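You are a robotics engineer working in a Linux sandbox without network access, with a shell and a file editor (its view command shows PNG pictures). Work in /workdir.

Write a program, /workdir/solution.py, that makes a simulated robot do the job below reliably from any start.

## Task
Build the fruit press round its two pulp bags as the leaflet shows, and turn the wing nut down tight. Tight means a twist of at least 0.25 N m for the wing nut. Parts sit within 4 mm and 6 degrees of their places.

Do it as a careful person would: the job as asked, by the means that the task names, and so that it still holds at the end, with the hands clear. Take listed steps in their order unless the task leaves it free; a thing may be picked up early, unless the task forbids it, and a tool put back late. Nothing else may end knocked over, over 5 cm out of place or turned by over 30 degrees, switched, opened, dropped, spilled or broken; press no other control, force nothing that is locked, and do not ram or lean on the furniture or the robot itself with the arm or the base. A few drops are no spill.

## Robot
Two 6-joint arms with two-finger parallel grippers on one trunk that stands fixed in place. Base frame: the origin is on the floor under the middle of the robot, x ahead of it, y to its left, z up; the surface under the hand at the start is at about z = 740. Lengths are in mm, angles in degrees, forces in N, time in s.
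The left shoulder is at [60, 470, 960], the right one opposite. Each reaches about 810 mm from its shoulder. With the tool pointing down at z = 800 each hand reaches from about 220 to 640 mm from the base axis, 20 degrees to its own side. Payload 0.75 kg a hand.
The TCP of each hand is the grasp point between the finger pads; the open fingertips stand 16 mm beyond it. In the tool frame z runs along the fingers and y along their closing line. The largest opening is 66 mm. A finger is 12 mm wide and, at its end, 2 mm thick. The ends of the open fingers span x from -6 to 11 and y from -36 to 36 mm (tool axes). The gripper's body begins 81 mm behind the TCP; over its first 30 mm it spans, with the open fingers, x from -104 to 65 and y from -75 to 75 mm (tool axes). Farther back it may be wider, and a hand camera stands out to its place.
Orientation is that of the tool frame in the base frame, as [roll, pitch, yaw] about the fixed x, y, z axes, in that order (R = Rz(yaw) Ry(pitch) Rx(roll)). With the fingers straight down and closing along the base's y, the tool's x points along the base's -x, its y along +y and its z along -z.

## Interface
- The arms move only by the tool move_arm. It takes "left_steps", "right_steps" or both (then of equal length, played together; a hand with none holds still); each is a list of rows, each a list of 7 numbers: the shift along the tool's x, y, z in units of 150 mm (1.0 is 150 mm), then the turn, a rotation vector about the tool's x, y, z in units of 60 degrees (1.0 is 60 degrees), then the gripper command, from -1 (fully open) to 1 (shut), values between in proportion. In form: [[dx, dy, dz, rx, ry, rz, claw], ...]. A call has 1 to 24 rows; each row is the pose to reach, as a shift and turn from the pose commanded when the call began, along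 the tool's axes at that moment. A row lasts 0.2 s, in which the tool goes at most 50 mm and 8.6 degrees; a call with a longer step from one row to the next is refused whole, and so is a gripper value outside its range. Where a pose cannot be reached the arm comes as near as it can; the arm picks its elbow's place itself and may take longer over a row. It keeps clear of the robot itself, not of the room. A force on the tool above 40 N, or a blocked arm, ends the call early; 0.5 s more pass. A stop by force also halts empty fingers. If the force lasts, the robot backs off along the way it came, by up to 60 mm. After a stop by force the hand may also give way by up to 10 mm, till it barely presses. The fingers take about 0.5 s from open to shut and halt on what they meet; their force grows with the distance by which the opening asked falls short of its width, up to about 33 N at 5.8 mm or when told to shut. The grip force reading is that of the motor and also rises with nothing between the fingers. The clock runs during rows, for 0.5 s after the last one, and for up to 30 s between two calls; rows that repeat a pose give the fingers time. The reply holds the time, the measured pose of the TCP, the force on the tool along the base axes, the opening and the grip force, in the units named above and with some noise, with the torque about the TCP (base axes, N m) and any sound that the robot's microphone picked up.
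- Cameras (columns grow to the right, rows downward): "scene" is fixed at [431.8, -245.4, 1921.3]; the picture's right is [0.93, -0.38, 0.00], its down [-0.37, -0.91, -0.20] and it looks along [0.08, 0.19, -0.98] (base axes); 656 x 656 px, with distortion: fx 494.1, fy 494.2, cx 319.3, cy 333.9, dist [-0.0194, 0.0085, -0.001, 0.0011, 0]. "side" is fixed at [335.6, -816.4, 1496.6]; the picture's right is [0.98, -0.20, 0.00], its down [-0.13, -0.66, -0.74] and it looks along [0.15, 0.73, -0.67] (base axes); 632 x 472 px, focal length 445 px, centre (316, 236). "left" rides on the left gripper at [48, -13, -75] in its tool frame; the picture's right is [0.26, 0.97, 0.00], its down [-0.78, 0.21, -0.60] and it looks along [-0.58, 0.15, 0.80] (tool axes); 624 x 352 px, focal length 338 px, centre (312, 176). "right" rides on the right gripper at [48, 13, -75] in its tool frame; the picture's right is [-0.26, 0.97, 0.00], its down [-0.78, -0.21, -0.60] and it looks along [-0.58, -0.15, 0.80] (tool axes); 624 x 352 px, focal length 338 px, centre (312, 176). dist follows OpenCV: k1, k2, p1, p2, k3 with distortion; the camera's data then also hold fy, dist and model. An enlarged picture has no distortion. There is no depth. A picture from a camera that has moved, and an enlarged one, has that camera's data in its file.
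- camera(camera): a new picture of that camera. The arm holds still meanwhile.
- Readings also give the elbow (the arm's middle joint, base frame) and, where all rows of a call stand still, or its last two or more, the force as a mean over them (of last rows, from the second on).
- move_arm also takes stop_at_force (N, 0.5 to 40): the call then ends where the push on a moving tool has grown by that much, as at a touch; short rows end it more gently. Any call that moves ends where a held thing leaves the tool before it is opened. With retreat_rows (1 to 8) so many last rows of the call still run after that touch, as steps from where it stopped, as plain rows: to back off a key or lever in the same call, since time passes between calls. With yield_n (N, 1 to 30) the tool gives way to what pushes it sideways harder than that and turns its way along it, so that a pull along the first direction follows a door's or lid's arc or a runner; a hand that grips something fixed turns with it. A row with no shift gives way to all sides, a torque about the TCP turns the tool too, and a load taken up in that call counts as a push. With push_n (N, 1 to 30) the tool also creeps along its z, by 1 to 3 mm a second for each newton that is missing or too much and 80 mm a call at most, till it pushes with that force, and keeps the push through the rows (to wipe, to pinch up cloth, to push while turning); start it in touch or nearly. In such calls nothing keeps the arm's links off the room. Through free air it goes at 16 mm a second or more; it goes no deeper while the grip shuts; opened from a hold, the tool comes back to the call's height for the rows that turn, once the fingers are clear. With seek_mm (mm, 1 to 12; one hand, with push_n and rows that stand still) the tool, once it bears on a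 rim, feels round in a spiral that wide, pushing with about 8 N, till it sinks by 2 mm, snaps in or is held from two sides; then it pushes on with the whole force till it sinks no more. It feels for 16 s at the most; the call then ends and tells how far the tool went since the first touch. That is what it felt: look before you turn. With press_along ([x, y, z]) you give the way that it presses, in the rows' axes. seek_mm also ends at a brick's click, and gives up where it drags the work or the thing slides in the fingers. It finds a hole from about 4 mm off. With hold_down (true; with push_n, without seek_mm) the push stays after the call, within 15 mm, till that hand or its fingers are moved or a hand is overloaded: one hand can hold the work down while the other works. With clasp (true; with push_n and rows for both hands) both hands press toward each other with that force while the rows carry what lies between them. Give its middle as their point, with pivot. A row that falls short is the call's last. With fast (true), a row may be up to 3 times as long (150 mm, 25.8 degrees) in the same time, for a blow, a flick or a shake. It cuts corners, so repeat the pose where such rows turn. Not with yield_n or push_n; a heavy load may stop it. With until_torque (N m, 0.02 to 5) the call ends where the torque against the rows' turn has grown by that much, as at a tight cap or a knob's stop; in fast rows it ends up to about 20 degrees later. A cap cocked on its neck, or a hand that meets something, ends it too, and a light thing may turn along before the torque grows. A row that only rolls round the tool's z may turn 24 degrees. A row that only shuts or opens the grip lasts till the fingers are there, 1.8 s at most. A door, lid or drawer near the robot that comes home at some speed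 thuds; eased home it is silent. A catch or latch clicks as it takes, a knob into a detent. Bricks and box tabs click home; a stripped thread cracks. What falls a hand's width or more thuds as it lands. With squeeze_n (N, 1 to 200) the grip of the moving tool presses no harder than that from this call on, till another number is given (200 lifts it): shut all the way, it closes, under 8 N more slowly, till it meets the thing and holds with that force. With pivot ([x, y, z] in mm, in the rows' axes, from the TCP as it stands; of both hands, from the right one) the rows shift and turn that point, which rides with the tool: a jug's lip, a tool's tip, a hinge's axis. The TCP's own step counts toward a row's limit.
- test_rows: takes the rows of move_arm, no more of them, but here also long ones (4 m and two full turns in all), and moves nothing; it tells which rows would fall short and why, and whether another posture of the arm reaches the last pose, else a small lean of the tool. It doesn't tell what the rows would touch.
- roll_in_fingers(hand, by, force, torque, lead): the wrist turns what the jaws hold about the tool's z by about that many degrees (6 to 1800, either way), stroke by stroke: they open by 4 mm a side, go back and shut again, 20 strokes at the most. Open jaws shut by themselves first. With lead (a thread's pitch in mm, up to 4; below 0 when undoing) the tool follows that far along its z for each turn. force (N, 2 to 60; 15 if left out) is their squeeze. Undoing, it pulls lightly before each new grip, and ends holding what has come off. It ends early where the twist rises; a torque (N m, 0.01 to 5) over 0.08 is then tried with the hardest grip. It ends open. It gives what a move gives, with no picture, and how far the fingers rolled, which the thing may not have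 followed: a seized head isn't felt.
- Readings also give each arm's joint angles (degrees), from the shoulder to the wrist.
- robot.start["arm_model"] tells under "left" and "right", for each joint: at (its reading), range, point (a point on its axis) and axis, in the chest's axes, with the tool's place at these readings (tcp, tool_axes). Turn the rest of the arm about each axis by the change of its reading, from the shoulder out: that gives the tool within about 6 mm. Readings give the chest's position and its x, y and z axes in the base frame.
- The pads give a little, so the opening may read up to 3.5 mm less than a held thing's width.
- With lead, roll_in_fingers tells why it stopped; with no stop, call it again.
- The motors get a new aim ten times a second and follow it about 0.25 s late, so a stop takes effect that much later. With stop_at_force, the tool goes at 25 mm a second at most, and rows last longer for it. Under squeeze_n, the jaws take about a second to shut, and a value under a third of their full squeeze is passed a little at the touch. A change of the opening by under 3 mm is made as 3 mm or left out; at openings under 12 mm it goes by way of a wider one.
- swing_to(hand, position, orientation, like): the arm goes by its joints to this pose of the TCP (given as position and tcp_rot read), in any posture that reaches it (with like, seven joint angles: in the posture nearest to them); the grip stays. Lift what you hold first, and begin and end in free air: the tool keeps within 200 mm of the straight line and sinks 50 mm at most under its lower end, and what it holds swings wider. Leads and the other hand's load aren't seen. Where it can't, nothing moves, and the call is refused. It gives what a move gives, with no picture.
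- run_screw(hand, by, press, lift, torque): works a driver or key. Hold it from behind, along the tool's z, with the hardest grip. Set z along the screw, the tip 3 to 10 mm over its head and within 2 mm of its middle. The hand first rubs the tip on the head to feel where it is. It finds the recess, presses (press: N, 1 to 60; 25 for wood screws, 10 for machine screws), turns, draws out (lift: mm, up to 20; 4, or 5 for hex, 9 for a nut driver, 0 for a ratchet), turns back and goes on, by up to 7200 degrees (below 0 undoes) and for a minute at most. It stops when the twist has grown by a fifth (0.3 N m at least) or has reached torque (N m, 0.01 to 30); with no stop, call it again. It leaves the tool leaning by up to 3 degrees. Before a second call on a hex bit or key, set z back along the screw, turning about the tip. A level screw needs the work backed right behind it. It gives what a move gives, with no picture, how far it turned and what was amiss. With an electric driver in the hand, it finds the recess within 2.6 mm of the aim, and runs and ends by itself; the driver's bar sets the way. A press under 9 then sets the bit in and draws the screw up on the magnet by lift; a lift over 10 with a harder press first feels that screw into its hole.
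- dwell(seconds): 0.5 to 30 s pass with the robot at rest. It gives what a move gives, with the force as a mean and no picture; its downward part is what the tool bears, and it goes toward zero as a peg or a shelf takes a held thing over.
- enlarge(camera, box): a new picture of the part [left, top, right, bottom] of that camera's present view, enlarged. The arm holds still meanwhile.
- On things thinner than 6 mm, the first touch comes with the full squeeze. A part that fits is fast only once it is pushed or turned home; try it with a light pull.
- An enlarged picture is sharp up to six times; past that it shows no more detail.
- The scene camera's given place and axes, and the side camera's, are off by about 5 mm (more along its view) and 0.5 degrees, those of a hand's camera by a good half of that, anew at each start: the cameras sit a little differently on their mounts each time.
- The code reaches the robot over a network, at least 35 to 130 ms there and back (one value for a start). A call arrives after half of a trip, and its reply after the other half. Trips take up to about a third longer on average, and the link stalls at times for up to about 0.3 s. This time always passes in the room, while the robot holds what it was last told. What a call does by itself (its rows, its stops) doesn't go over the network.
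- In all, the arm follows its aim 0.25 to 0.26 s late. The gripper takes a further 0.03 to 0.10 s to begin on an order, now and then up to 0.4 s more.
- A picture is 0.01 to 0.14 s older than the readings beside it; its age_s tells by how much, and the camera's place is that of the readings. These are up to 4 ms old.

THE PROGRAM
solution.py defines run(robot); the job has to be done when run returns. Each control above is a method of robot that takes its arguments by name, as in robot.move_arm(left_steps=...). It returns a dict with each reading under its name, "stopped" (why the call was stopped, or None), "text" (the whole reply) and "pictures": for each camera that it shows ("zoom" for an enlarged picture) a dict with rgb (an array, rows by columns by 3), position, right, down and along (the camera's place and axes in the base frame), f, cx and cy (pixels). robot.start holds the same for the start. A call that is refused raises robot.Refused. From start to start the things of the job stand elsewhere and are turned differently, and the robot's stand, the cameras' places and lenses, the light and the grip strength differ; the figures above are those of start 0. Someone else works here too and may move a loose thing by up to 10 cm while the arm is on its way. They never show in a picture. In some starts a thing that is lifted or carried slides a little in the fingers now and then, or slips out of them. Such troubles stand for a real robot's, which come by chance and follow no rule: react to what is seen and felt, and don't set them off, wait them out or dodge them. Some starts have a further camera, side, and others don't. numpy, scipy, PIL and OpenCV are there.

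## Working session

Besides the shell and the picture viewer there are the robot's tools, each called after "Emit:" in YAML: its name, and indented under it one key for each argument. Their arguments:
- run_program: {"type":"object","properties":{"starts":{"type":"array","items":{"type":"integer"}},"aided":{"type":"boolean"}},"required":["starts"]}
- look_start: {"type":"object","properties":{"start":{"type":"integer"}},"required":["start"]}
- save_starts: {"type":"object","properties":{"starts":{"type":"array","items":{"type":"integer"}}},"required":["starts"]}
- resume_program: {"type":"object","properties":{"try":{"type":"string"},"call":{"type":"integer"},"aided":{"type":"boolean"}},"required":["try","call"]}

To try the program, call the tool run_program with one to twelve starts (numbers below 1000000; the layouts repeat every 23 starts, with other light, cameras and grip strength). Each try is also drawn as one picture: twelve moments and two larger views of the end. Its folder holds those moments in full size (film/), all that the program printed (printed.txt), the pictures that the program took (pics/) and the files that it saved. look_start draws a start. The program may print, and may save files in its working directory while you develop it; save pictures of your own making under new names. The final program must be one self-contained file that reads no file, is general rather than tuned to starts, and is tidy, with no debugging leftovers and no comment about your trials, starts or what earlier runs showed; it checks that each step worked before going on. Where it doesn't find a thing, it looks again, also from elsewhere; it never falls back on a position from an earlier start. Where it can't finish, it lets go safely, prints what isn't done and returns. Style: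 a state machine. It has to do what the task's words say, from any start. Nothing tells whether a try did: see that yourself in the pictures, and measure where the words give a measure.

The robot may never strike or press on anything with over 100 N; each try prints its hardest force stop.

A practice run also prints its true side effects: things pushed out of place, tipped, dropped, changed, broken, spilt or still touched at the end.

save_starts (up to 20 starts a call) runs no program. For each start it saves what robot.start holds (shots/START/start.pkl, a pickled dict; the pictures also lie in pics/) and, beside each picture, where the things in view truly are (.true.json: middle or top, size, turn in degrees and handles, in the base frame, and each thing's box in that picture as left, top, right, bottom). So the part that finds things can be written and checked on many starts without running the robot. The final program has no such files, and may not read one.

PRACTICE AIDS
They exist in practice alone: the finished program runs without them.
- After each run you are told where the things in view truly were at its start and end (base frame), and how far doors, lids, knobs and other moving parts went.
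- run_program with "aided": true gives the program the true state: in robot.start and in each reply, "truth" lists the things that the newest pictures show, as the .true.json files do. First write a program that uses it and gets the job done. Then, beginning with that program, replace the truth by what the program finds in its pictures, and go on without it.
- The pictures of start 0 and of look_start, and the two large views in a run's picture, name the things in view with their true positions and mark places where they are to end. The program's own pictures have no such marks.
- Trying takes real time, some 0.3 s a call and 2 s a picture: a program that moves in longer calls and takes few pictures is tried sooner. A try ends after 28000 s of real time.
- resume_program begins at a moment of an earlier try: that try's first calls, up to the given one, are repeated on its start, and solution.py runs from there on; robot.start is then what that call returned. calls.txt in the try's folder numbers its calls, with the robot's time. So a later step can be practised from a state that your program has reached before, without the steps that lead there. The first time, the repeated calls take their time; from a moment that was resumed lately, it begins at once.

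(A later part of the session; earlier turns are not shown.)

Emit:
run_program:
  starts: [115,116,119,120,123,128,129,130,132,133,134,137]

```text
start 115: the program ran to its end; ended at 2313 s after 1703 calls; force stops 0; side effects: none; picture: runs/027_start115/film.png
truly, at the start (base frame, mm): spindle sleeve middle [355.0, -175.0, 792.0], turned -90.0 degrees; stave middle [629.0, 164.0, 757.0], turned -179.0 degrees; stave middle [310.0, 35.0, 812.0], turned -79.0 degrees; stave middle [580.0, 480.0, 745.0], turned -64.0 degrees; stave middle [464.0, 298.0, 757.0], turned -128.0 degrees; stave middle [334.0, -96.0, 757.0], turned 175.0 degrees; stave middle [645.0, 406.0, 752.0], turned -169.0 degrees; stave middle [528.0, 158.0, 781.0], turned 128.0 degrees; stave middle [440.0, 332.0, 767.0], turned 64.0 degrees; stave middle [444.0, 386.0, 757.0], turned 144.0 degrees; stave middle [542.0, 394.0, 757.0], turned -85.0 degrees; top hoop middle [362.0, 214.0, 761.0], turned 9.0 degrees; pulp bag middle [626.0, -212.0, 795.0], turned 55.0 degrees; half-round board middle [308.0, -404.0, 763.0], turned 39.0 degrees; press block middle [275.0, -220.0, 751.0], turned -74.0 degrees; pulp bag middle [590.0, -428.0, 795.0], turned -102.0 degrees
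truly, at the end (base frame, mm): spindle sleeve middle [520.0, -20.0, 858.0], turned -2.0 degrees; stave middle [464.0, -38.0, 852.0], turned 18.0 degrees; stave middle [575.0, -38.0, 852.0], turned -18.0 degrees; stave middle [520.0, 38.0, 852.0], turned 90.0 degrees; stave middle [486.0, -67.0, 852.0], turned -126.0 degrees; stave middle [554.0, 27.0, 852.0], turned -126.0 degrees; stave middle [465.0, -2.0, 852.0], turned 162.0 degrees; stave middle [575.0, -2.0, 852.0], turned -162.0 degrees; stave middle [554.0, -66.0, 852.0], turned -54.0 degrees; stave middle [520.0, -78.0, 852.0], turned -90.0 degrees; stave middle [486.0, 27.0, 852.0], turned -54.0 degrees; top hoop middle [521.0, -21.0, 905.0], turned -105.0 degrees; pulp bag middle [549.0, -20.0, 861.0], turned 89.0 degrees; half-round board middle [518.0, -50.0, 915.0], turned 180.0 degrees; press block middle [499.0, -20.0, 938.0], turned -91.0 degrees; pulp bag middle [487.0, -20.0, 861.0], turned -91.0 degrees
PICK: a pose is out of the right arm's reach
PICK: the sleeve does not come up: the right arm stopped: stopped in row 4 (right hand): the held thing left the tool; the commanded pose is now the measured one
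PICK: the sleeve is not where it was
PICK: the stave is not where it was
EXAMINE: the left arm stopped: stopped in row 4 (left hand): the held thing left the tool; the commanded pose is now the measured one
PICK: the bag does not come up: the right arm stopped: stopped in row 6 (right hand): the held thing left the tool; the commanded pose is now the measured one
NUDGE: the bag is not where it was
PICK: the block does not come up: the right arm stopped: stopped in row 9 (right hand): the held thing left the tool; the commanded pose is now the measured one
The press is built and the wing nut is tight.
time 2312 calls 1702 pics 657 cpu 260

start 116: the program ran to its end; ended at 2404 s after 1650 calls; force stops 0; side effects: press nut is still touched; picture: runs/027_start116/film.png
truly, at the start (base frame, mm): spindle sleeve middle [405.0, -125.0, 792.0], turned -90.0 degrees; stave middle [633.0, 531.0, 745.0], turned -12.0 degrees; stave middle [419.0, 357.0, 812.0], turned -45.0 degrees; stave middle [637.0, 383.0, 802.0], turned 0.0 degrees; stave middle [381.0, 76.0, 757.0], turned 46.0 degrees; stave middle [490.0, 400.0, 767.0], turned -177.0 degrees; stave middle [681.0, 326.0, 757.0], turned 178.0 degrees; stave middle [679.0, 174.0, 757.0], turned -166.0 degrees; stave middle [379.0, 348.0, 757.0], turned -21.0 degrees; stave middle [585.0, 431.0, 757.0], turned 174.0 degrees; stave middle [496.0, 429.0, 757.0], turned 2.0 degrees; top hoop middle [444.0, 234.0, 761.0], turned -179.0 degrees; pulp bag middle [677.0, -175.0, 795.0], turned 139.0 degrees; half-round board middle [560.0, -165.0, 763.0], turned -90.0 degrees; press block middle [694.0, -264.0, 762.0], turned -159.0 degrees; pulp bag middle [540.0, -446.0, 760.0], turned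 -134.0 degrees
truly, at the end (base frame, mm): spindle sleeve middle [570.0, 30.0, 858.0], turned -29.0 degrees; stave middle [569.0, -28.0, 852.0], turned -90.0 degrees; stave middle [626.0, 48.0, 852.0], turned -162.0 degrees; stave middle [536.0, -17.0, 852.0], turned -126.0 degrees; stave middle [604.0, 77.0, 852.0], turned -126.0 degrees; stave middle [626.0, 12.0, 852.0], turned 162.0 degrees; stave middle [514.0, 48.0, 852.0], turned -18.0 degrees; stave middle [514.0, 12.0, 852.0], turned 18.0 degrees; stave middle [604.0, -17.0, 852.0], turned -54.0 degrees; stave middle [535.0, 77.0, 852.0], turned -54.0 degrees; stave middle [570.0, 88.0, 852.0], turned -90.0 degrees; top hoop middle [570.0, 30.0, 906.0], turned 112.0 degrees; pulp bag middle [602.0, 31.0, 861.0], turned -91.0 degrees; half-round board middle [571.0, 60.0, 915.0], turned 180.0 degrees; press block middle [549.0, 31.0, 938.0], turned -91.0 degrees; pulp bag middle [540.0, 31.0, 861.0], turned -90.0 degrees
PICK: the bag is not where it was
cut off
time 2404 calls 1648 pics 618 cpu 564

start 119: the program ran to its end; ended at 2205 s after 1600 calls; force stops 1, the hardest at 40 N; side effects: none; picture: runs/027_start119/film.png
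truly, at the start (base frame, mm): spindle sleeve middle [355.0, -175.0, 792.0], turned -90.0 degrees; stave middle [601.0, 107.0, 757.0], turned -175.0 degrees; stave middle [296.0, 111.0, 752.0], turned 0.0 degrees; stave middle [525.0, 217.0, 812.0], turned -111.0 degrees; stave middle [432.0, 168.0, 757.0], turned 174.0 degrees; stave middle [340.0, 135.0, 757.0], turned 174.0 degrees; stave middle [696.0, 422.0, 745.0], turned -63.0 degrees; stave middle [644.0, 86.0, 800.0], turned 174.0 degrees; stave middle [584.0, 422.0, 755.0], turned 90.0 degrees; stave middle [561.0, 150.0, 812.0], turned -22.0 degrees; stave middle [708.0, 298.0, 745.0], turned 161.0 degrees; top hoop middle [388.0, 308.0, 761.0], turned -124.0 degrees; pulp bag middle [624.0, -213.0, 795.0], turned 114.0 degrees; half-round board middle [325.0, -51.0, 763.0], turned -165.0 degrees; press block middle [322.0, -119.0, 764.0], turned -173.0 degrees; pulp bag middle [696.0, -335.0, 760.0], turned 99.0 degrees
truly, at the end (base frame, mm): spindle sleeve middle [521.0, -19.0, 858.0], turned 110.0 degrees; stave middle [465.0, -2.0, 852.0], turned -18.0 degrees; stave middle [465.0, -37.0, 852.0], turned -162.0 degrees; stave middle [554.0, 27.0, 852.0], turned -126.0 degrees; stave middle [520.0, 39.0, 852.0], turned -90.0 degrees; stave middle [520.0, -77.0, 852.0], turned -90.0 degrees; stave middle [486.0, 27.0, 852.0], turned -54.0 degrees; stave middle [575.0, -38.0, 852.0], turned 163.0 degrees; stave middle [554.0, -66.0, 852.0], turned 126.0 degrees; stave middle [575.0, -2.0, 852.0], turned 18.0 degrees; stave middle [486.0, -66.0, 852.0], turned 54.0 degrees; top hoop middle [520.0, -21.0, 905.0], turned -144.0 degrees; pulp bag middle [551.0, -21.0, 861.0], turned 90.0 degrees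; half-round board middle [520.0, -50.0, 915.0], turned 180.0 degrees; press block middle [500.0, -19.0, 938.0], turned 89.0 degrees; pulp bag middle [490.0, -20.0, 861.0], turned 90.0 degrees
PICK: the right hand meets something on its way to the sleeve
PICK: the left hand meets something on its way to the sleeve
RECOVER: the left arm has run into something
RECOVER: the left arm has run into something
RECOVER: the left arm has run into something
NUDGE: the stave is not where it was
NUDGE: the stave is not where it was
PICK: the right hand did not get hold of the stave
PICK: the right arm stopped: stopped in row 3 (right hand): the force on the tool passed its limit at 40 N (the readings are from after the stop); the commanded pose is now the measured one
The press is built and the wing nut is tight.
time 2205 calls 1597 pics 625 cpu 333

start 120: the program ran to its end; ended at 1977 s after 1525 calls; force stops 0; side effects: none; picture: runs/027_start120/film.png
truly, at the start (base frame, mm): spindle sleeve middle [405.0, -225.0, 792.0], turned -90.0 degrees; stave middle [532.0, 369.0, 755.0], turned -90.0 degrees; stave middle [633.0, 406.0, 757.0], turned -90.0 degrees; stave middle [575.0, 323.0, 757.0], turned 130.0 degrees; stave middle [448.0, 278.0, 757.0], turned -156.0 degrees; stave middle [374.0, -9.0, 757.0], turned 13.0 degrees; stave middle [580.0, 147.0, 781.0], turned -94.0 degrees; stave middle [446.0, 359.0, 757.0], turned -90.0 degrees; stave middle [394.0, 56.0, 757.0], turned 14.0 degrees; stave middle [656.0, 358.0, 758.0], turned -90.0 degrees; stave middle [525.0, 65.0, 757.0], turned 171.0 degrees; top hoop middle [445.0, 180.0, 761.0], turned -90.0 degrees; pulp bag middle [662.0, -282.0, 795.0], turned 5.0 degrees; half-round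 board middle [560.0, -265.0, 763.0], turned -90.0 degrees; press block middle [496.0, -232.0, 764.0], turned 99.0 degrees; pulp bag middle [699.0, -444.0, 793.0], turned 30.0 degrees
truly, at the end (base frame, mm): spindle sleeve middle [570.0, -69.0, 858.0], turned -146.0 degrees; stave middle [604.0, -117.0, 852.0], turned 126.0 degrees; stave middle [570.0, -12.0, 852.0], turned -90.0 degrees; stave middle [536.0, -117.0, 852.0], turned -126.0 degrees; stave middle [515.0, -52.0, 852.0], turned -18.0 degrees; stave middle [625.0, -52.0, 852.0], turned 18.0 degrees; stave middle [570.0, -128.0, 852.0], turned -90.0 degrees; stave middle [625.0, -88.0, 852.0], turned -19.0 degrees; stave middle [605.0, -23.0, 852.0], turned -126.0 degrees; stave middle [537.0, -23.0, 852.0], turned -54.0 degrees; stave middle [515.0, -87.0, 852.0], turned 18.0 degrees; top hoop middle [570.0, -70.0, 905.0], turned -49.0 degrees; pulp bag middle [540.0, -71.0, 861.0], turned 90.0 degrees; half-round board middle [569.0, -102.0, 915.0], turned 179.0 degrees; press block middle [591.0, -72.0, 938.0], turned 87.0 degrees; pulp bag middle [600.0, -70.0, 861.0], turned -90.0 degrees
The press is built and the wing nut is tight.
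time 1977 calls 1521 pics 554 cpu 215

start 123: the program ran to its end; ended at 2099 s after 1607 calls; force stops 1, the hardest at 40 N; side effects: none; picture: runs/027_start123/film.png
truly, at the start (base frame, mm): spindle sleeve middle [355.0, -75.0, 792.0], turned -90.0 degrees; stave middle [490.0, 516.0, 756.0], turned -90.0 degrees; stave middle [360.0, 194.0, 757.0], turned 170.0 degrees; stave middle [407.0, 430.0, 812.0], turned -27.0 degrees; stave middle [586.0, 261.0, 781.0], turned 113.0 degrees; stave middle [589.0, 434.0, 801.0], turned 90.0 degrees; stave middle [625.0, 447.0, 757.0], turned -172.0 degrees; stave middle [452.0, 458.0, 757.0], turned 171.0 degrees; stave middle [631.0, 531.0, 745.0], turned -98.0 degrees; stave middle [619.0, -53.0, 757.0], turned 171.0 degrees; stave middle [528.0, 592.0, 755.0], turned -179.0 degrees; top hoop middle [395.0, 330.0, 761.0], turned -90.0 degrees; pulp bag middle [607.0, -134.0, 795.0], turned 44.0 degrees; half-round board middle [455.0, -147.0, 763.0], turned 175.0 degrees; press block middle [321.0, 26.0, 764.0], turned 60.0 degrees; pulp bag middle [652.0, -234.0, 792.0], turned 167.0 degrees
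truly, at the end (base frame, mm): spindle sleeve middle [513.0, 77.0, 858.0], turned -3.0 degrees; stave middle [541.0, 26.0, 852.0], turned -62.0 degrees; stave middle [506.0, 19.0, 852.0], turned 83.0 degrees; stave middle [565.0, 52.0, 852.0], turned -25.0 degrees; stave middle [569.0, 87.0, 852.0], turned 11.0 degrees; stave middle [519.0, 134.0, 852.0], turned 83.0 degrees; stave middle [473.0, 34.0, 852.0], turned -133.0 degrees; stave middle [484.0, 127.0, 852.0], turned -61.0 degrees; stave middle [459.0, 100.0, 852.0], turned 155.0 degrees; stave middle [455.0, 65.0, 852.0], turned 11.0 degrees; stave middle [551.0, 119.0, 852.0], turned 47.0 degrees; top hoop middle [512.0, 77.0, 905.0], turned -5.0 degrees; pulp bag middle [543.0, 74.0, 861.0], turned 83.0 degrees; half-round board middle [516.0, 104.0, 915.0], turned 173.0 degrees; press block middle [535.0, 72.0, 938.0], turned 83.0 degrees; pulp bag middle [481.0, 78.0, 861.0], turned -97.0 degrees
PICK: the sleeve is not where it was
PUT: the stave does not go into its place
PUT: the left arm stopped: stopped in row 4 (left hand): the force on the tool passed its limit at 40 N (the readings are from after the stop); the commanded pose is now the measured one
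PICK: the right hand did not get hold of the stave
PICK: the stave is not where it was
PICK: the hoop is not where it was
The press is built and the wing nut is tight.
time 2099 calls 1604 pics 612 cpu 273

start 128: the program ran to its end; ended at 2034 s after 1493 calls; force stops 0; side effects: none; picture: runs/027_start128/film.png
truly, at the start (base frame, mm): spindle sleeve middle [405.0, -75.0, 792.0], turned -90.0 degrees; stave middle [682.0, 258.0, 812.0], turned 113.0 degrees; stave middle [392.0, 169.0, 757.0], turned -164.0 degrees; stave middle [480.0, 272.0, 776.0], turned 122.0 degrees; stave middle [617.0, 493.0, 757.0], turned -136.0 degrees; stave middle [443.0, 451.0, 757.0], turned 174.0 degrees; stave middle [549.0, 592.0, 755.0], turned -177.0 degrees; stave middle [663.0, 442.0, 800.0], turned 93.0 degrees; stave middle [588.0, 256.0, 781.0], turned 135.0 degrees; stave middle [488.0, 212.0, 757.0], turned 174.0 degrees; stave middle [529.0, 452.0, 757.0], turned 175.0 degrees; top hoop middle [445.0, 330.0, 761.0], turned -90.0 degrees; pulp bag middle [657.0, -137.0, 795.0], turned -29.0 degrees; half-round board middle [410.0, -362.0, 759.0], turned 180.0 degrees; press block middle [373.0, 21.0, 764.0], turned -145.0 degrees; pulp bag middle [499.0, -227.0, 795.0], turned 17.0 degrees
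truly, at the end (base frame, mm): spindle sleeve middle [570.0, 80.0, 858.0], turned 65.0 degrees; stave middle [604.0, 127.0, 852.0], turned 54.0 degrees; stave middle [536.0, 127.0, 852.0], turned -54.0 degrees; stave middle [570.0, 138.0, 852.0], turned -90.0 degrees; stave middle [515.0, 98.0, 852.0], turned -18.0 degrees; stave middle [536.0, 33.0, 852.0], turned -126.0 degrees; stave middle [604.0, 33.0, 852.0], turned -54.0 degrees; stave middle [515.0, 62.0, 852.0], turned 18.0 degrees; stave middle [626.0, 98.0, 852.0], turned 18.0 degrees; stave middle [570.0, 22.0, 852.0], turned 90.0 degrees; stave middle [625.0, 62.0, 852.0], turned -18.0 degrees; top hoop middle [570.0, 80.0, 905.0], turned -177.0 degrees; pulp bag middle [541.0, 80.0, 861.0], turned 89.0 degrees; half-round board middle [570.0, 50.0, 915.0], turned 0.0 degrees; press block middle [548.0, 80.0, 938.0], turned 90.0 degrees; pulp bag middle [600.0, 80.0, 861.0], turned 90.0 degrees
PICK: the left hand did not get hold of the stave
PICK: the stave is not where it was
PICK: the stave is not where it was
PICK: the left hand meets something on its way to the stave
The press is built and the wing nut is tight.
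time 2034 calls 1491 pics 569 cpu 290

start 129: the program ran to its end; ended at 2063 s after 1530 calls; force stops 0; side effects: none; picture: runs/027_start129/film.png
truly, at the start (base frame, mm): spindle sleeve middle [355.0, -75.0, 792.0], turned -90.0 degrees; stave middle [559.0, 543.0, 753.0], turned -90.0 degrees; stave middle [332.0, 288.0, 757.0], turned 5.0 degrees; stave middle [427.0, 345.0, 764.0], turned 132.0 degrees; stave middle [721.0, 349.0, 745.0], turned 86.0 degrees; stave middle [363.0, 21.0, 757.0], turned 167.0 degrees; stave middle [462.0, 330.0, 757.0], turned -44.0 degrees; stave middle [654.0, 428.0, 745.0], turned -151.0 degrees; stave middle [475.0, 260.0, 771.0], turned -152.0 degrees; stave middle [634.0, 229.0, 757.0], turned 177.0 degrees; stave middle [340.0, 202.0, 757.0], turned 27.0 degrees; top hoop middle [337.0, 396.0, 761.0], turned -9.0 degrees; pulp bag middle [629.0, -164.0, 795.0], turned 146.0 degrees; half-round board middle [510.0, -115.0, 763.0], turned -90.0 degrees; press block middle [402.0, -204.0, 764.0], turned 168.0 degrees; pulp bag middle [631.0, -291.0, 795.0], turned -17.0 degrees
truly, at the end (base frame, mm): spindle sleeve middle [512.0, 75.0, 858.0], turned 39.0 degrees; stave middle [564.0, 50.0, 852.0], turned 154.0 degrees; stave middle [503.0, 18.0, 852.0], turned -98.0 degrees; stave middle [519.0, 133.0, 852.0], turned 82.0 degrees; stave middle [471.0, 33.0, 852.0], turned -133.0 degrees; stave middle [551.0, 117.0, 852.0], turned 46.0 degrees; stave middle [484.0, 126.0, 852.0], turned -61.0 degrees; stave middle [454.0, 65.0, 852.0], turned 10.0 degrees; stave middle [568.0, 86.0, 852.0], turned -169.0 degrees; stave middle [459.0, 100.0, 852.0], turned -25.0 degrees; stave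 middle [539.0, 24.0, 852.0], turned 119.0 degrees; top hoop middle [512.0, 75.0, 905.0], turned -135.0 degrees; pulp bag middle [482.0, 77.0, 861.0], turned -99.0 degrees; half-round board middle [517.0, 105.0, 915.0], turned -8.0 degrees; press block middle [534.0, 72.0, 938.0], turned 83.0 degrees; pulp bag middle [541.0, 70.0, 861.0], turned 82.0 degrees
PICK: the left hand meets something on its way to the stave
PICK: the stave is not where it was
PICK: the stave lies otherwise than it seemed
PUT: the stave has moved in the hand
The press is built and the wing nut is tight.
time 2063 calls 1528 pics 569 cpu 259

start 130: the program ran to its end; ended at 2401 s after 1663 calls; force stops 1, the hardest at 40 N; side effects: none; picture: runs/027_start130/film.png
truly, at the start (base frame, mm): spindle sleeve middle [355.0, -175.0, 792.0], turned -90.0 degrees; stave middle [530.0, 332.0, 781.0], turned -78.0 degrees; stave middle [456.0, 430.0, 759.0], turned 143.0 degrees; stave middle [705.0, 341.0, 745.0], turned -136.0 degrees; stave middle [540.0, 111.0, 757.0], turned 172.0 degrees; stave middle [482.0, 208.0, 767.0], turned -13.0 degrees; stave middle [476.0, 230.0, 757.0], turned 165.0 degrees; stave middle [651.0, 160.0, 751.0], turned 177.0 degrees; stave middle [450.0, 340.0, 757.0], turned -42.0 degrees; stave middle [512.0, 492.0, 745.0], turned 171.0 degrees; stave middle [622.0, 213.0, 812.0], turned -56.0 degrees; top hoop middle [344.0, 222.0, 761.0], turned -105.0 degrees; pulp bag middle [446.0, -257.0, 795.0], turned 102.0 degrees; half-round board middle [510.0, -215.0, 763.0], turned -90.0 degrees; press block middle [337.0, -122.0, 764.0], turned 26.0 degrees; pulp bag middle [634.0, -380.0, 795.0], turned -112.0 degrees
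truly, at the end (base frame, mm): spindle sleeve middle [518.0, -19.0, 858.0], turned -36.0 degrees; stave middle [572.0, 0.0, 852.0], turned -162.0 degrees; stave middle [572.0, -36.0, 852.0], turned -18.0 degrees; stave middle [484.0, -66.0, 852.0], turned -126.0 degrees; stave middle [462.0, -1.0, 852.0], turned -17.0 degrees; stave middle [518.0, -77.0, 852.0], turned -90.0 degrees; stave middle [483.0, 28.0, 852.0], turned -54.0 degrees; stave middle [462.0, -37.0, 852.0], turned 18.0 degrees; stave middle [551.0, 29.0, 852.0], turned -126.0 degrees; stave middle [552.0, -65.0, 852.0], turned 126.0 degrees; stave middle [517.0, 39.0, 852.0], turned 90.0 degrees; top hoop middle [517.0, -20.0, 905.0], turned -90.0 degrees; pulp bag middle [486.0, -16.0, 861.0], turned 89.0 degrees; half-round board middle [519.0, -48.0, 915.0], turned -180.0 degrees; press block middle [498.0, -20.0, 938.0], turned 90.0 degrees; pulp bag middle [548.0, -21.0, 861.0], turned -90.0 degrees
PICK: the left hand did not get hold of the stave
NUDGE: the left arm has run into something
RECOVER: the left arm stopped: stopped in row 3 (left hand): the force on the tool passed its limit at 40 N (the readings are from after the stop); the commanded pose is now the measured one
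PICK: the stave is not where it was
NUDGE: the stave is not where it was
PICK: a pose is out of the left arm's reach
PICK: the right hand did not get hold of the stave
cut off
time 2401 calls 1659 pics 641 cpu 595

start 132: the program ran to its end; ended at 1843 s after 1488 calls; force stops 0; side effects: none; picture: runs/027_start132/film.png
truly, at the start (base frame, mm): spindle sleeve middle [355.0, -175.0, 792.0], turned -90.0 degrees; stave middle [545.0, 312.0, 812.0], turned -104.0 degrees; stave middle [348.0, 58.0, 757.0], turned 171.0 degrees; stave middle [530.0, 247.0, 781.0], turned -56.0 degrees; stave middle [400.0, 177.0, 776.0], turned -86.0 degrees; stave middle [641.0, 206.0, 754.0], turned -180.0 degrees; stave middle [476.0, 120.0, 757.0], turned 171.0 degrees; stave middle [620.0, 420.0, 755.0], turned -90.0 degrees; stave middle [455.0, 331.0, 757.0], turned 171.0 degrees; stave middle [336.0, 106.0, 757.0], turned 133.0 degrees; stave middle [644.0, 368.0, 800.0], turned -5.0 degrees; top hoop middle [395.0, 230.0, 761.0], turned -90.0 degrees; pulp bag middle [647.0, -193.0, 793.0], turned 11.0 degrees; half-round board middle [518.0, -248.0, 763.0], turned 84.0 degrees; press block middle [340.0, -107.0, 764.0], turned -52.0 degrees; pulp bag middle [620.0, -342.0, 795.0], turned 175.0 degrees
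truly, at the end (base frame, mm): spindle sleeve middle [521.0, -19.0, 858.0], turned 64.0 degrees; stave middle [575.0, -1.0, 852.0], turned -162.0 degrees; stave middle [554.0, 27.0, 852.0], turned 54.0 degrees; stave middle [554.0, -67.0, 852.0], turned -54.0 degrees; stave middle [575.0, -38.0, 852.0], turned -18.0 degrees; stave middle [465.0, -37.0, 852.0], turned -162.0 degrees; stave middle [486.0, -67.0, 852.0], turned 54.0 degrees; stave middle [520.0, 39.0, 852.0], turned -90.0 degrees; stave middle [486.0, 27.0, 852.0], turned -54.0 degrees; stave middle [520.0, -78.0, 852.0], turned -90.0 degrees; stave middle [465.0, -2.0, 852.0], turned -18.0 degrees; top hoop middle [519.0, -20.0, 905.0], turned 170.0 degrees; pulp bag middle [491.0, -21.0, 861.0], turned 91.0 degrees; half-round board middle [520.0, 9.0, 915.0], turned 0.0 degrees; press block middle [496.0, -20.0, 938.0], turned -90.0 degrees; pulp bag middle [550.0, -21.0, 861.0], turned -89.0 degrees
HAND_OVER: the stave has moved in the hand
PICK: the left hand did not get hold of the stave
PUT: the stave has moved in the hand
PICK: the left hand did not get hold of the stave
TIGHTEN: the right arm has no way back
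TIGHTEN: the right arm has no way back
TIGHTEN: the right arm has no way back
TIGHTEN: the right arm has no way back
TIGHTEN: the right arm has no way back
TIGHTEN: the right arm has no way back
TIGHTEN: the right arm has no way back
TIGHTEN: the right arm has no way back
TIGHTEN: the right arm has no way back
TIGHTEN: the right arm has no way back
TIGHTEN: the right arm has no way back
TIGHTEN: the right arm has no way back
TIGHTEN: the right arm has no way back
TIGHTEN: the right arm has no way back
TIGHTEN: the right arm has no way back
TIGHTEN: the right arm has no way back
TIGHTEN: the right arm has no way back
TIGHTEN: the right arm has no way back
TIGHTEN: the right arm has no way back
TIGHTEN: the right arm has no way back
TIGHTEN: the right arm has no way back
TIGHTEN: the right arm has no way back
TIGHTEN: the right arm has no way back
TIGHTEN: the right arm has no way back
TIGHTEN: the right arm has no way back
TIGHTEN: the right arm has no way back
TIGHTEN: the right arm has no way back
TIGHTEN: the right arm has no way back
TIGHTEN: the right arm has no way back
TIGHTEN: the right arm has no way back
TIGHTEN: the right arm has no way back
TIGHTEN: the right arm has no way back
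TIGHTEN: the right arm has no way back
TIGHTEN: the right arm has no way back
TIGHTEN: the right arm has no way back
TIGHTEN: the right arm has no way back
TIGHTEN: the right arm has no way back
TIGHTEN: the right arm has no way back
TIGHTEN: the right arm has no way back
TIGHTEN: the right arm has no way back
TIGHTEN: the right arm has no way back
TIGHTEN: the right arm has no way back
TIGHTEN: the right arm has no way back
TIGHTEN: the right arm has no way back
TIGHTEN: the right arm has no way back
TIGHTEN: the right arm has no way back
TIGHTEN: the right arm has no way back
TIGHTEN: the right arm has no way back
TIGHTEN: the right arm has no way back
TIGHTEN: the right arm has no way back
TIGHTEN: the right arm has no way back
TIGHTEN: the right arm has no way back
TIGHTEN: the right arm has no way back
TIGHTEN: the right arm has no way back
FINISH: the right arm has no way back
Not done: tighten the wing nut
time 1843 calls 1486 pics 659 cpu 320

start 133: the program ran to its end; ended at 2196 s after 1631 calls; force stops 0; side effects: none; picture: runs/027_start133/film.png
truly, at the start (base frame, mm): spindle sleeve middle [355.0, -175.0, 792.0], turned -90.0 degrees; stave middle [405.0, 366.0, 757.0], turned 172.0 degrees; stave middle [597.0, 81.0, 765.0], turned 111.0 degrees; stave middle [622.0, 119.0, 757.0], turned 111.0 degrees; stave middle [516.0, 302.0, 767.0], turned -93.0 degrees; stave middle [396.0, -149.0, 757.0], turned 172.0 degrees; stave middle [572.0, 417.0, 800.0], turned -95.0 degrees; stave middle [522.0, 126.0, 772.0], turned 83.0 degrees; stave middle [536.0, 376.0, 757.0], turned 172.0 degrees; stave middle [631.0, 177.0, 812.0], turned 110.0 degrees; stave middle [337.0, 85.0, 757.0], turned 172.0 degrees; top hoop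 middle [395.0, 230.0, 761.0], turned -90.0 degrees; pulp bag middle [595.0, -215.0, 795.0], turned -90.0 degrees; half-round board middle [510.0, -215.0, 763.0], turned -90.0 degrees; press block middle [394.0, -243.0, 764.0], turned -124.0 degrees; pulp bag middle [618.0, -404.0, 795.0], turned -120.0 degrees
truly, at the end (base frame, mm): spindle sleeve middle [521.0, -20.0, 858.0], turned 102.0 degrees; stave middle [486.0, -67.0, 852.0], turned -126.0 degrees; stave middle [465.0, -38.0, 852.0], turned 18.0 degrees; stave middle [465.0, -1.0, 852.0], turned -18.0 degrees; stave middle [554.0, -67.0, 852.0], turned 126.0 degrees; stave middle [520.0, -78.0, 852.0], turned -90.0 degrees; stave middle [554.0, 27.0, 852.0], turned -126.0 degrees; stave middle [576.0, -2.0, 852.0], turned -162.0 degrees; stave middle [486.0, 27.0, 852.0], turned -54.0 degrees; stave middle [575.0, -37.0, 852.0], turned -18.0 degrees; stave middle [520.0, 38.0, 852.0], turned -91.0 degrees; top hoop middle [521.0, -19.0, 905.0], turned 167.0 degrees; pulp bag middle [553.0, -21.0, 861.0], turned -93.0 degrees; half-round board middle [520.0, 10.0, 915.0], turned 180.0 degrees; press block middle [541.0, -20.0, 938.0], turned -90.0 degrees; pulp bag middle [491.0, -18.0, 861.0], turned -88.0 degrees
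PICK: the stave does not come up: the left arm stopped: stopped in row 5 (left hand): the held thing left the tool; the commanded pose is now the measured one
HAND_OVER: the stave has moved in the hand
PICK: the left hand did not get hold of the stave
PICK: a pose is out of the left arm's reach
PICK: the bag does not come up: the right arm stopped: stopped in row 5 (right hand): the held thing left the tool; the commanded pose is now the measured one
The press is built and the wing nut is tight.
time 2196 calls 1630 pics 623 cpu 370

start 134: the program ran to its end; ended at 2400 s after 1518 calls; force stops 5, the hardest at 40 N; side effects: press stave8 is still touched; picture: runs/027_start134/film.png
truly, at the start (base frame, mm): spindle sleeve middle [355.0, -175.0, 792.0], turned -90.0 degrees; stave middle [521.0, 419.0, 800.0], turned 95.0 degrees; stave middle [494.0, 390.0, 757.0], turned -115.0 degrees; stave middle [456.0, 113.0, 757.0], turned 170.0 degrees; stave middle [575.0, 258.0, 812.0], turned -64.0 degrees; stave middle [377.0, 349.0, 757.0], turned 170.0 degrees; stave middle [476.0, 344.0, 812.0], turned 154.0 degrees; stave middle [619.0, 385.0, 757.0], turned -171.0 degrees; stave middle [313.0, 112.0, 757.0], turned 6.0 degrees; stave middle [520.0, 169.0, 813.0], turned 0.0 degrees; stave middle [484.0, 192.0, 812.0], turned -71.0 degrees; top hoop middle [365.0, 234.0, 761.0], turned -104.0 degrees; pulp bag middle [624.0, -233.0, 795.0], turned -42.0 degrees; half-round board middle [495.0, -282.0, 763.0], turned 101.0 degrees; press block middle [315.0, 18.0, 764.0], turned 97.0 degrees; pulp bag middle [689.0, -359.0, 766.0], turned 125.0 degrees
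truly, at the end (base frame, mm): spindle sleeve middle [540.0, -22.0, 858.0], turned 108.0 degrees; stave middle [519.0, 487.0, 745.0], turned -88.0 degrees; stave middle [529.0, 389.0, 757.0], turned -116.0 degrees; stave middle [572.0, -70.0, 852.0], turned -56.0 degrees; stave middle [576.0, 23.0, 852.0], turned 51.0 degrees; stave middle [594.0, -42.0, 852.0], turned -20.0 degrees; stave middle [389.0, 395.0, 757.0], turned -52.0 degrees; stave middle [486.0, 205.0, 766.0], turned 13.0 degrees; stave middle [336.0, 119.0, 757.0], turned -15.0 degrees; stave middle [557.0, 166.0, 826.0], turned -2.0 degrees; stave middle [595.0, -6.0, 852.0], turned -165.0 degrees; top hoop middle [394.0, 238.0, 761.0], turned -107.0 degrees; pulp bag middle [635.0, -239.0, 795.0], turned -44.0 degrees; half-round board middle [504.0, -283.0, 763.0], turned 98.0 degrees; press block middle [336.0, 24.0, 764.0], turned 95.0 degrees; pulp bag middle [697.0, -364.0, 766.0], turned 127.0 degrees
ed one
PICK: the stave does not come up: the left arm stopped: stopped in row 8 (left hand): the force on the tool passed its limit at 40 N (the readings are from after the stop); the commanded pose is now the measured one
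PICK: the stave does not come up: the left arm stopped: stopped in row 3 (left hand): the held thing left the tool; the commanded pose is now the measured one
PICK: the stave does not come up: the left arm stopped: stopped in row 6 (left hand): the force on the tool passed its limit at 40 N (the readings are from after the stop); the commanded pose is now the measured one
PICK: the stave is not where it was
PICK: the stave is not where it was
PICK: the left arm stopped: stopped in row 3 (left hand): the force on the tool passed its limit at 40 N (the readings are from after the stop); the commanded pose is now the measured one
SURVEY: the scene camera does not show the press clearly
PICK: the stave does not come up: the left arm stopped: stopped in row 3 (left hand): the held thing left the tool; the commanded pose is now the measured one
PICK: the stave does not come up: the left arm stopped: stopped in row 9 (left hand): the force on the tool passed its limit at 40 N (the readings are from after the stop); the commanded pose is now the measured one
PICK: the stave does not come up: the left arm stopped: stopped in row 4 (left hand): the held thing left the tool; the commanded pose is now the measured one
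SURVEY: the scene camera does not show the press clearly
PICK: the stave does not come up: the left arm stopped: stopped in row 8 (left hand): the force on the tool passed its limit at 40 N (the readings are from after the stop); the commanded pose is now the measured one
HAND_OVER: the stave has moved in the hand
PICK: the left arm stopped: stopped (left hand): the arm was blocked (hand on something outside); the commanded pose is now the measured one
HAND_OVER: the left arm stopped: stopped in row 12 (left hand): the held thing left the tool; the commanded pose is now the measured one
PICK: the stave does not come up: the left arm stopped: stopped in row 7 (left hand): the held thing left the tool; the commanded pose is now the measured one
PICK: the stave is not where it was
PICK: the stave does not come up: the left arm stopped: stopped in row 7 (left hand): the held thing left the tool; the commanded pose is now the measured one
SURVEY: the scene camera does not show the press clearly
cut off
time 2400 calls 1516 pics 587 cpu 704

start 137: the program ran to its end; ended at 1755 s after 1343 calls; force stops 0; side effects: none; picture: runs/027_start137/film.png
truly, at the start (base frame, mm): spindle sleeve middle [355.0, -75.0, 792.0], turned -90.0 degrees; stave middle [496.0, 477.0, 757.0], turned 172.0 degrees; stave middle [518.0, 435.0, 802.0], turned 90.0 degrees; stave middle [551.0, 210.0, 757.0], turned 172.0 degrees; stave middle [387.0, 221.0, 757.0], turned 172.0 degrees; stave middle [339.0, 211.0, 757.0], turned 172.0 degrees; stave middle [646.0, 446.0, 752.0], turned 180.0 degrees; stave middle [570.0, 517.0, 756.0], turned -90.0 degrees; stave middle [563.0, 351.0, 812.0], turned -47.0 degrees; stave middle [529.0, 275.0, 767.0], turned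 -88.0 degrees; stave middle [426.0, 251.0, 812.0], turned -58.0 degrees; top hoop middle [370.0, 395.0, 761.0], turned -69.0 degrees; pulp bag middle [595.0, -115.0, 795.0], turned -90.0 degrees; half-round board middle [510.0, -115.0, 763.0], turned -90.0 degrees; press block middle [316.0, -198.0, 764.0], turned -167.0 degrees; pulp bag middle [623.0, -321.0, 795.0], turned 76.0 degrees
truly, at the end (base frame, mm): spindle sleeve middle [510.0, 74.0, 858.0], turned -153.0 degrees; stave middle [500.0, 16.0, 852.0], turned 81.0 degrees; stave middle [518.0, 131.0, 852.0], turned 81.0 degrees; stave middle [457.0, 100.0, 852.0], turned -28.0 degrees; stave middle [483.0, 126.0, 852.0], turned -63.0 degrees; stave middle [468.0, 33.0, 852.0], turned -135.0 degrees; stave middle [452.0, 65.0, 852.0], turned -171.0 degrees; stave middle [536.0, 21.0, 852.0], turned -63.0 degrees; stave middle [550.0, 115.0, 852.0], turned -135.0 degrees; stave middle [566.0, 83.0, 852.0], turned 9.0 degrees; stave middle [561.0, 47.0, 852.0], turned -27.0 degrees; top hoop middle [509.0, 74.0, 905.0], turned -8.0 degrees; pulp bag middle [480.0, 80.0, 861.0], turned -99.0 degrees; half-round board middle [516.0, 101.0, 915.0], turned -12.0 degrees; press block middle [532.0, 67.0, 938.0], turned 77.0 degrees; pulp bag middle [540.0, 66.0, 861.0], turned 80.0 degrees
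The press is built and the wing nut is tight.
time 1755 calls 1342 pics 496 cpu 214
```

```bash
cd /workdir; cat src/75_nut.py; grep -n "TIGHTEN\|CRANK" runs/027_start132/log.txt | head -12 | cut -c1-150
```

```text
# ---------------------------------------------------------------- turning the wing nut

CRANK_RADIUS, CRANK_HEIGHT = 36.0, 11.5
# The height of the nut's middle at the end of the thread, and how much thread one stroke of cranking may need.
SEAT, STROKE = 976.35, 1.45
# The twist asked for (N m), with a margin over what counts as tight.
TIGHT = 0.4
# How far the hand twists at a time; near the end of the thread less, so as not to turn the whole press.
LONG_TWIST, SHORT_TWIST = 70.0, 40.0
# Having slid round the hub by this angle, the jaws bear on the wings.
ON_WINGS = 20.0


def look_at_nut(cell, turned):
    """Measures the nut, which should have gone clockwise by an angle; gives the angle that it went."""
    nut = cell.built[-1]
    before = inv(cell.press) @ nut.pose
    nut.pose = nut.pose @ turn(Z, -turned)
    views = cell.press_views()
    seen = cell.measure(nut, views, shift(nut.middle), (0.7, 0.7, 1.2, 0.5, 0.5, 8), (1, 1, 2, 0.5, 0.5, 45),
                        bodies(cell.built[:-1]))
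    if seen.quality < CLEAR_FIT:
        raise Trouble("the nut does not show clearly")
    nut.pose = seen.pose
    went = azimuth(before[:, 0]) - azimuth((inv(cell.press) @ nut.pose)[:, 0])
    return turned + (went - turned + 90) % 180 - 90


def crank_path(arm, nut, pitch, flip, swing):
    """Tool poses by which the shut fingers push a wing from the arm's side of the spindle to the far side,
    swinging round with it by up to an angle; gives them with the angle that the nut turns."""
    home, end = azimuth(arm.shoulder - nut.middle), -110 - 0.8 * swing
    wing = (azimuth(nut.pose[:, 0]) - home - end - 25) % 180 + end + 25
    angles = np.append(np.linspace(wing + 38, end, 12), end + 18)
    tips = nut.middle + CRANK_RADIUS * heading(home + angles) + CRANK_HEIGHT * Z
    tools = shift(tips) @ pointing(home + np.interp(angles, (end, end + 205), (-swing, 30)), pitch, flip) @ shift(-PAD - Z)
    return np.array([shift(38 * Z) @ tools[0], *tools, shift(38 * Z) @ tools[-1]]), wing - end + 15


def longest_stroke(arm, middle, style):
    return crank_path(arm, Part(NUT, shift(middle) @ turn(Z, azimuth(arm.shoulder - middle) + 94 - 0.8 * style[2])), *style)[0]


def plan_cranking(cell):
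    """The arm and style for cranking, with the readings at the end of a stroke."""
    styles = list(itertools.product((0, 10, 20, 30), (0, 180), (50, 35, 20)))
    options, middle = [], cell.built[-1].middle - 14 * Z
    for arm in cell.arms:
        paths = np.array([longest_stroke(arm, middle, style)[::-1] for style in styles])
        scores, q = appraise(arm, paths, 0.0, cell.obstacles(cell.built[-1]))
        options += [(scores[i] + styles[i][2] / 15, arm, styles[i], q[i]) for i in ranked(scores, 6)]
    if not options:
        raise Trouble("no hand can crank the nut")
    return max(options, key=lambda option: option[0])[1:]


def thread_left(cell):
    """How far the nut can still go down."""
    plate, nut = cell.built[-2:]
    return nut.middle[2] - max(SEAT, plate.middle[2] + 19)


def watch_nut(cell, arm, sweep, at):
    """Brings the other arm's camera to the nut, out of the way of an arm's postures sweep; at is the
    posture in which the arm will be for the pictures."""
    cell.watch(cell.other(arm), cell.built[-1].edges.points[::3], bodies(cell.built[:-1]) + arm.solids(at),
               Solids.union(arm.solids(q) for q in sweep))


def crank_nut(cell):
    """Spins the nut down with a fingertip, half a turn a stroke, as long as it follows freely."""
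    arm, style, q = plan_cranking(cell)
    nut = cell.built[-1]
    sweep = arm.follow(longest_stroke(arm, nut.middle, style)[::-2], q)
    arm.set_jaws(0)
    cell.travel(arm, sweep[0], sweep)
    watch_nut(cell, arm, sweep, sweep[0])
    look_at_nut(cell, 0)
    for _ in range(16):
        if thread_left(cell) <= STROKE:
            break
        path, angle = crank_path(arm, nut, *style)
        arm.glide(path[0], pace=25, spin=7)
        arm.glide(*path[1:], spin=7, free=False)
        if look_at_nut(cell, angle) < max(angle - 45, 10):
            break


def plan_twisting(cell):
    """The best arm and grasp to twist the nut by its hub, with the way in and the angle that the hand can go."""
    nut, options = cell.built[-1], []
    styles = list(itertools.product((0, 180), (0, 12, -12), (0, 10, 20, 35, 50), (0, 180), (0, 4)))
    grasps = np.array([shift(height * Z) @ pointing(side + askew, pitch, flip) @ shift(-PAD)
                       for side, askew, pitch, flip, height in styles])
    longest = LONG_TWIST if thread_left(cell) > 0.4 else SHORT_TWIST
    for arm, angle in itertools.product(cell.arms, np.arange(longest, 19, -10)):
        tools = nut.pose @ turn(Z, np.linspace(0, -angle, 7)) @ grasps[:, None]
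        scores, q = appraise(arm, tools, 44.0, cell.obstacles(nut))
        scores -= 0.1 * np.abs(styles)[:, 1]
        options += [(scores[i] + angle / 8 - 4 * (angle < SHORT_TWIST), arm, tools[i], q[i], angle) for i in ranked(scores, 2)]
    for _, arm, tools, q, angle in sorted(options, key=lambda option: -option[0]):
        way = way_out(arm, tools[0], q, 44.0, cell.obstacles(), [Z])
        if way:
            return arm, inv(nut.pose) @ tools[0], way, angle
    raise Trouble("no hand can grip the nut")


def twist_nut(cell):
    """Grips the nut's hub and twists it as far as the hand can go, or till it is tight: then the jaws slide
    on the hub and bear on the wings. Gives the angles that the hand and the nut went, and whether the torque
    ended the twist."""
    arm, grasp, way, angle = plan_twisting(cell)
    nut, turns = cell.built[-1], turn(Z, -np.linspace(4, angle, 23))
    arm.set_jaws(44)
    sweep = [*arm.follow(nut.pose @ turns[::4] @ grasp, way.q[0]), *way.q]
    cell.travel(arm, way.q[-1], sweep)
    watch_nut(cell, arm, sweep, way.q[1])
    arm.glide(shift(way.shifts[0]) @ nut.pose @ grasp)
    look_at_nut(cell, 0)
    start = shift(nut.middle) @ turn(Z, azimuth(nut.pose[:, 0]))
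    arm.settle(shift(way.shifts[0]) @ start @ grasp, PAD, 3.0, 3, 1.0)
    arm.glide(start @ grasp, pace=10)
    arm.settle(start @ grasp, PAD, 1.2)
    arm.set_jaws(0)
    if abs(arm.opening - 34) > 6:
        raise Trouble("the hand did not get hold of the nut")
    gripped, resisted = arm.tool, False
    tools = start @ turns @ inv(start) @ gripped
    try:
        arm.glide(tools[0], spin=2, free=False)
        arm.glide(*tools[1:], spin=6, free=False, until_torque=TIGHT)
    except Stopped as stop:
        resisted = "torque" in str(stop)
    turned = -twist(arm.tool @ inv(gripped))[5]
    if resisted or arm.opening > 35:
        arm.glide(start @ turn(Z, 4) @ inv(start) @ arm.tool, free=False)
    arm.set_jaws(max(arm.opening, 34) + 12)
    back_off(cell, arm, [Z])
    return turned, look_at_nut(cell, turned), resisted
1343:1554s c1182 u255 CRANK [] 
1344:1554s c1182 u255 CRANK right (10, 180, 50) [ 62.  44.  60.  94. -59. -78.]
1429:1678s c1251 u262 TIGHTEN [] 
1457:1707s c1272 u263 CRANK [] 
1458:1707s c1272 u263 TIGHTEN [] 
1461:1709s c1273 u264 PRINT TIGHTEN: the right arm has no way back
1469:1710s c1277 u264 CRANK [] 
1470:1710s c1277 u264 TIGHTEN [] 
1473:1710s c1277 u265 PRINT TIGHTEN: the right arm has no way back
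1481:1713s c1281 u266 CRANK [] 
1482:1713s c1281 u266 TIGHTEN [] 
1485:1713s c1281 u266 PRINT TIGHTEN: the right arm has no way back
```

View /workdir/runs/027_start132/film.png

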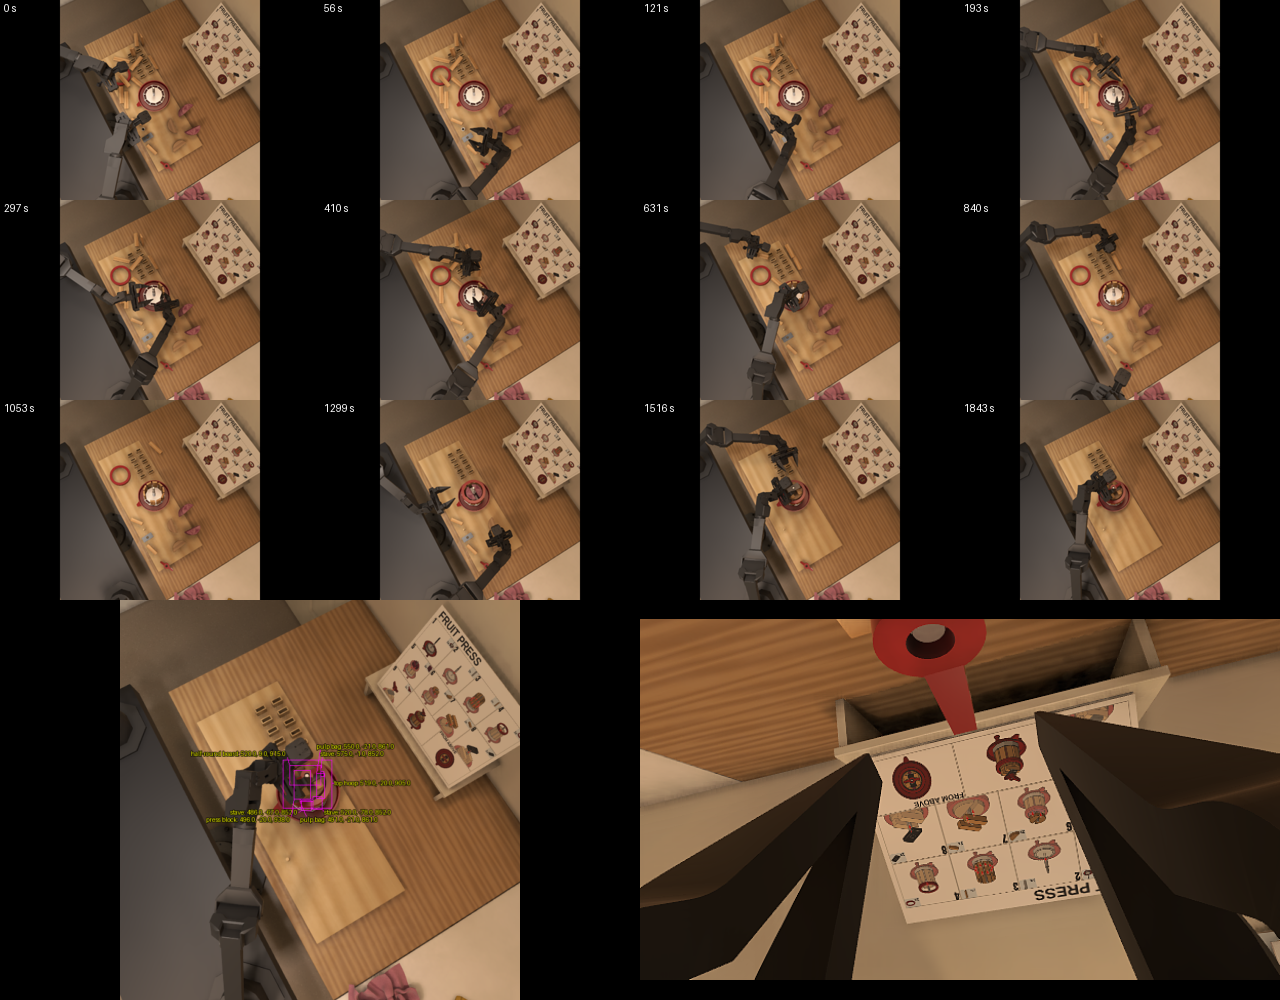

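```bash
cd /workdir && ./lg 27 132 1251 1278 | grep -v "cam \|pan q" | cut -c1-200; cat rs.py | head -30
```

```text
1678s c1251 fit193 look_at_nut nut q0.84 views [492,493,494] d [0 0 -0.8 0 0 10.5] at [0 0.2 977.7]
1678s c1251 NUT asked 189 went 179 z 977.70 yaw 70 gap 1.09
1678s c1251 TIGHTEN [] 
1678s c1251 TWIST right dir [0.6 -0 -0.8] x [-0.8 0 -0.6] q [38 37 57 26 53 -39] angle 70.0
1681s c1252 jaws r 44 -> 44.2 force 0.0
1684s c1253 swing_to [48 32 0 49 52 14 -52] [48.5,32.6,0.0,49.7,52.6,13.8,-52.2]
1688s c1255 swing r [38 38 42 22 66 -33] 2 err [0.3 0 -0.1 -0 -0.1 0 ]
1688s c1255 jaws l 66 -> 65.6 force 0.1
1689s c1256 swing l [22 50 60 102 79 73] 1 err [-0 -0 0.6 0.1 0 -0.4]
1690s c1257 glide l 5mm miss [0.5 0 -0.6] F [-9 4 2] open 65.6
1692s c1258 glide r 36mm miss [-1.7 1.1 -0.6] F [13 11 2] open 44.2
1692s c1261 fit194 look_at_nut nut q0.84 views [495,496,497] d [0.1 -0.1 0.1 -0 0 0.1] at [0.2 0 977.8]
1692s c1261 NUT asked 0 went -0 z 977.83 yaw 70 gap 1.21
1693s c1262 glide r 3mm miss [-0.5 0.9 1.2] F [-10 -7 -4] open 44.2
1695s c1263 glide r 38mm miss [-1.4 -0.6 -1.9] F [2 3 2] open 44.2
1696s c1264 glide r 3mm miss [-0.6 -0.4 0.8] F [-6 -4 -1] open 44.2
1697s c1265 jaws r 0 -> 32.0 force 32.3
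1699s c1266 glide r* 0mm miss [-0.1 -0.2 0.1] F [13 11 2] open 32.0
1704s c1267 glide r* 4mm miss [0.2 0.5 -0.2] F [-4 -10 -0] M [0.12,0.07,0.17] open 32.0
1705s c1268 jaws r 46 -> 46.1 force 0.0
1707s c1269 glide r 52mm miss [-0.8 -0.6 2 ] F [-3 -5 -1] open 46.1
1707s c1272 fit195 look_at_nut nut q0.85 views [498,499,500] d [-0.1 0.2 -0.3 -0 0.2 0.1] at [0.1 0.2 977.6]
1707s c1272 NUT asked 69 went 69 z 977.56 yaw 1 gap 0.94
1707s c1272 TWISTED hand 69 nut 69 resisted False
1707s c1272 CRANK [] 
1707s c1272 TIGHTEN [] 
1707s c1272 TWIST left dir [1 0 -0.2] x [-0.2 -0 -1 ] q [64 50 57 90 -62 -74] angle 70.0
1709s c1273 jaws l 44 -> 43.8 force 0.2
1709s c1273 PRINT TIGHTEN: the right arm has no way back
1709s c1273 RECOVER [] 
1710s c1274 CHECK nut 
1710s c1277 fit196 inspect nut q0.84 views [501,502,503] d [-0 0.1 -0.2 -0.1 0 -0.1] at [0.1 0.3 977.4]
1710s c1277 MISFIT nut [0.02,0.02] [-0 0.1 -0.2 -0.1 0 -0.1]
1710s c1277 CRANK [] 
1710s c1277 TIGHTEN [] 
1710s c1277 TWIST left dir [1 0 -0.2] x [-0.2 -0 -1 ] q [64 50 58 90 -62 -73] angle 70.0
1710s c1277 jaws l 44 -> 43.8 force 0.1
1710s c1277 PRINT TIGHTEN: the right arm has no way back
1710s c1277 RECOVER [] 
1713s c1278 CHECK nut 
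"""load a state of a run: b=state(run,start,call)"""
import sys,os,pickle,time,numpy as np,warnings; warnings.simplefilter('ignore')
os.makedirs('/workdir/tmp/rs',exist_ok=True); os.chdir('/workdir/tmp/rs')
exec(compile(open('/workdir/lib.py').read()+open('/workdir/devlog.py').read(),'sol.py','exec'),globals())
print=_print
def state(run,start,call,name=None):
    f=f'/workdir/runs/{run:03d}_start{start}'
    class R:
        class Refused(Exception): pass
    r=R(); r.start=pickle.load(open(f+'/start.pkl','rb')); b=Builder(r); S=pickle.load(open(f+'/states.pkl','rb'))
    key=[k for k in S if k[0]<=call and name in (None,k[1])][-1]; restore(b,S[key]); b.jobs=list(LEAFLET[len(LEAFLET)-S[key]['left']:]); b.key=key
    return b
def show(b):
    g=Grasps.of(b.job.kind); b.rate_grasps()
    for a,v in b.values.items():
        print(a.hand,np.isfinite(v).sum(),'of',len(v),' | '.join(f'{v[i]:.1f} w{g.widths[i]:.0f} pad{apply(g.poses[0,i],PAD[None])[0].round()} dir{g.poses[0,i,:3,2].round(1)} x{g.poses[0,i,:3,0].round(1)}'.replace(' -0.',' 0').replace('. ',' ').replace('  ',' ') for i in ranked(v,60)[::12]))
import glob,json
def picture(run,start,index):
    fs=[f for f in sorted(glob.glob(f'/workdir/runs/{run:03d}_start{start}/pics/*.png'),key=lambda f:int(f.split('/')[-1].split('_')[0])) if not f.split('/')[-1].startswith('000')]
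    p=json.load(open(fs[index-1][:-4]+'.json')); p['rgb']=cv2.imread(fs[index-1])[...,::-1]; p['index']=index; return p
def fit_of(run,start,n):
    f=[f for f in pickle.load(open(f'/workdir/runs/{run:03d}_start{start}/data.pkl','rb'))['fits'] if f['n']==n][0]; views=[]
    for v in f['views']:
        w=View.of(picture(run,start,v['index']),v['T'],Solids(*[a.astype(float) for a in v['cover']])); w.doubt=v['doubt']; views.append(w)
    return f,views,[Part(KIND[k],T) for k,T in f['built']]
```

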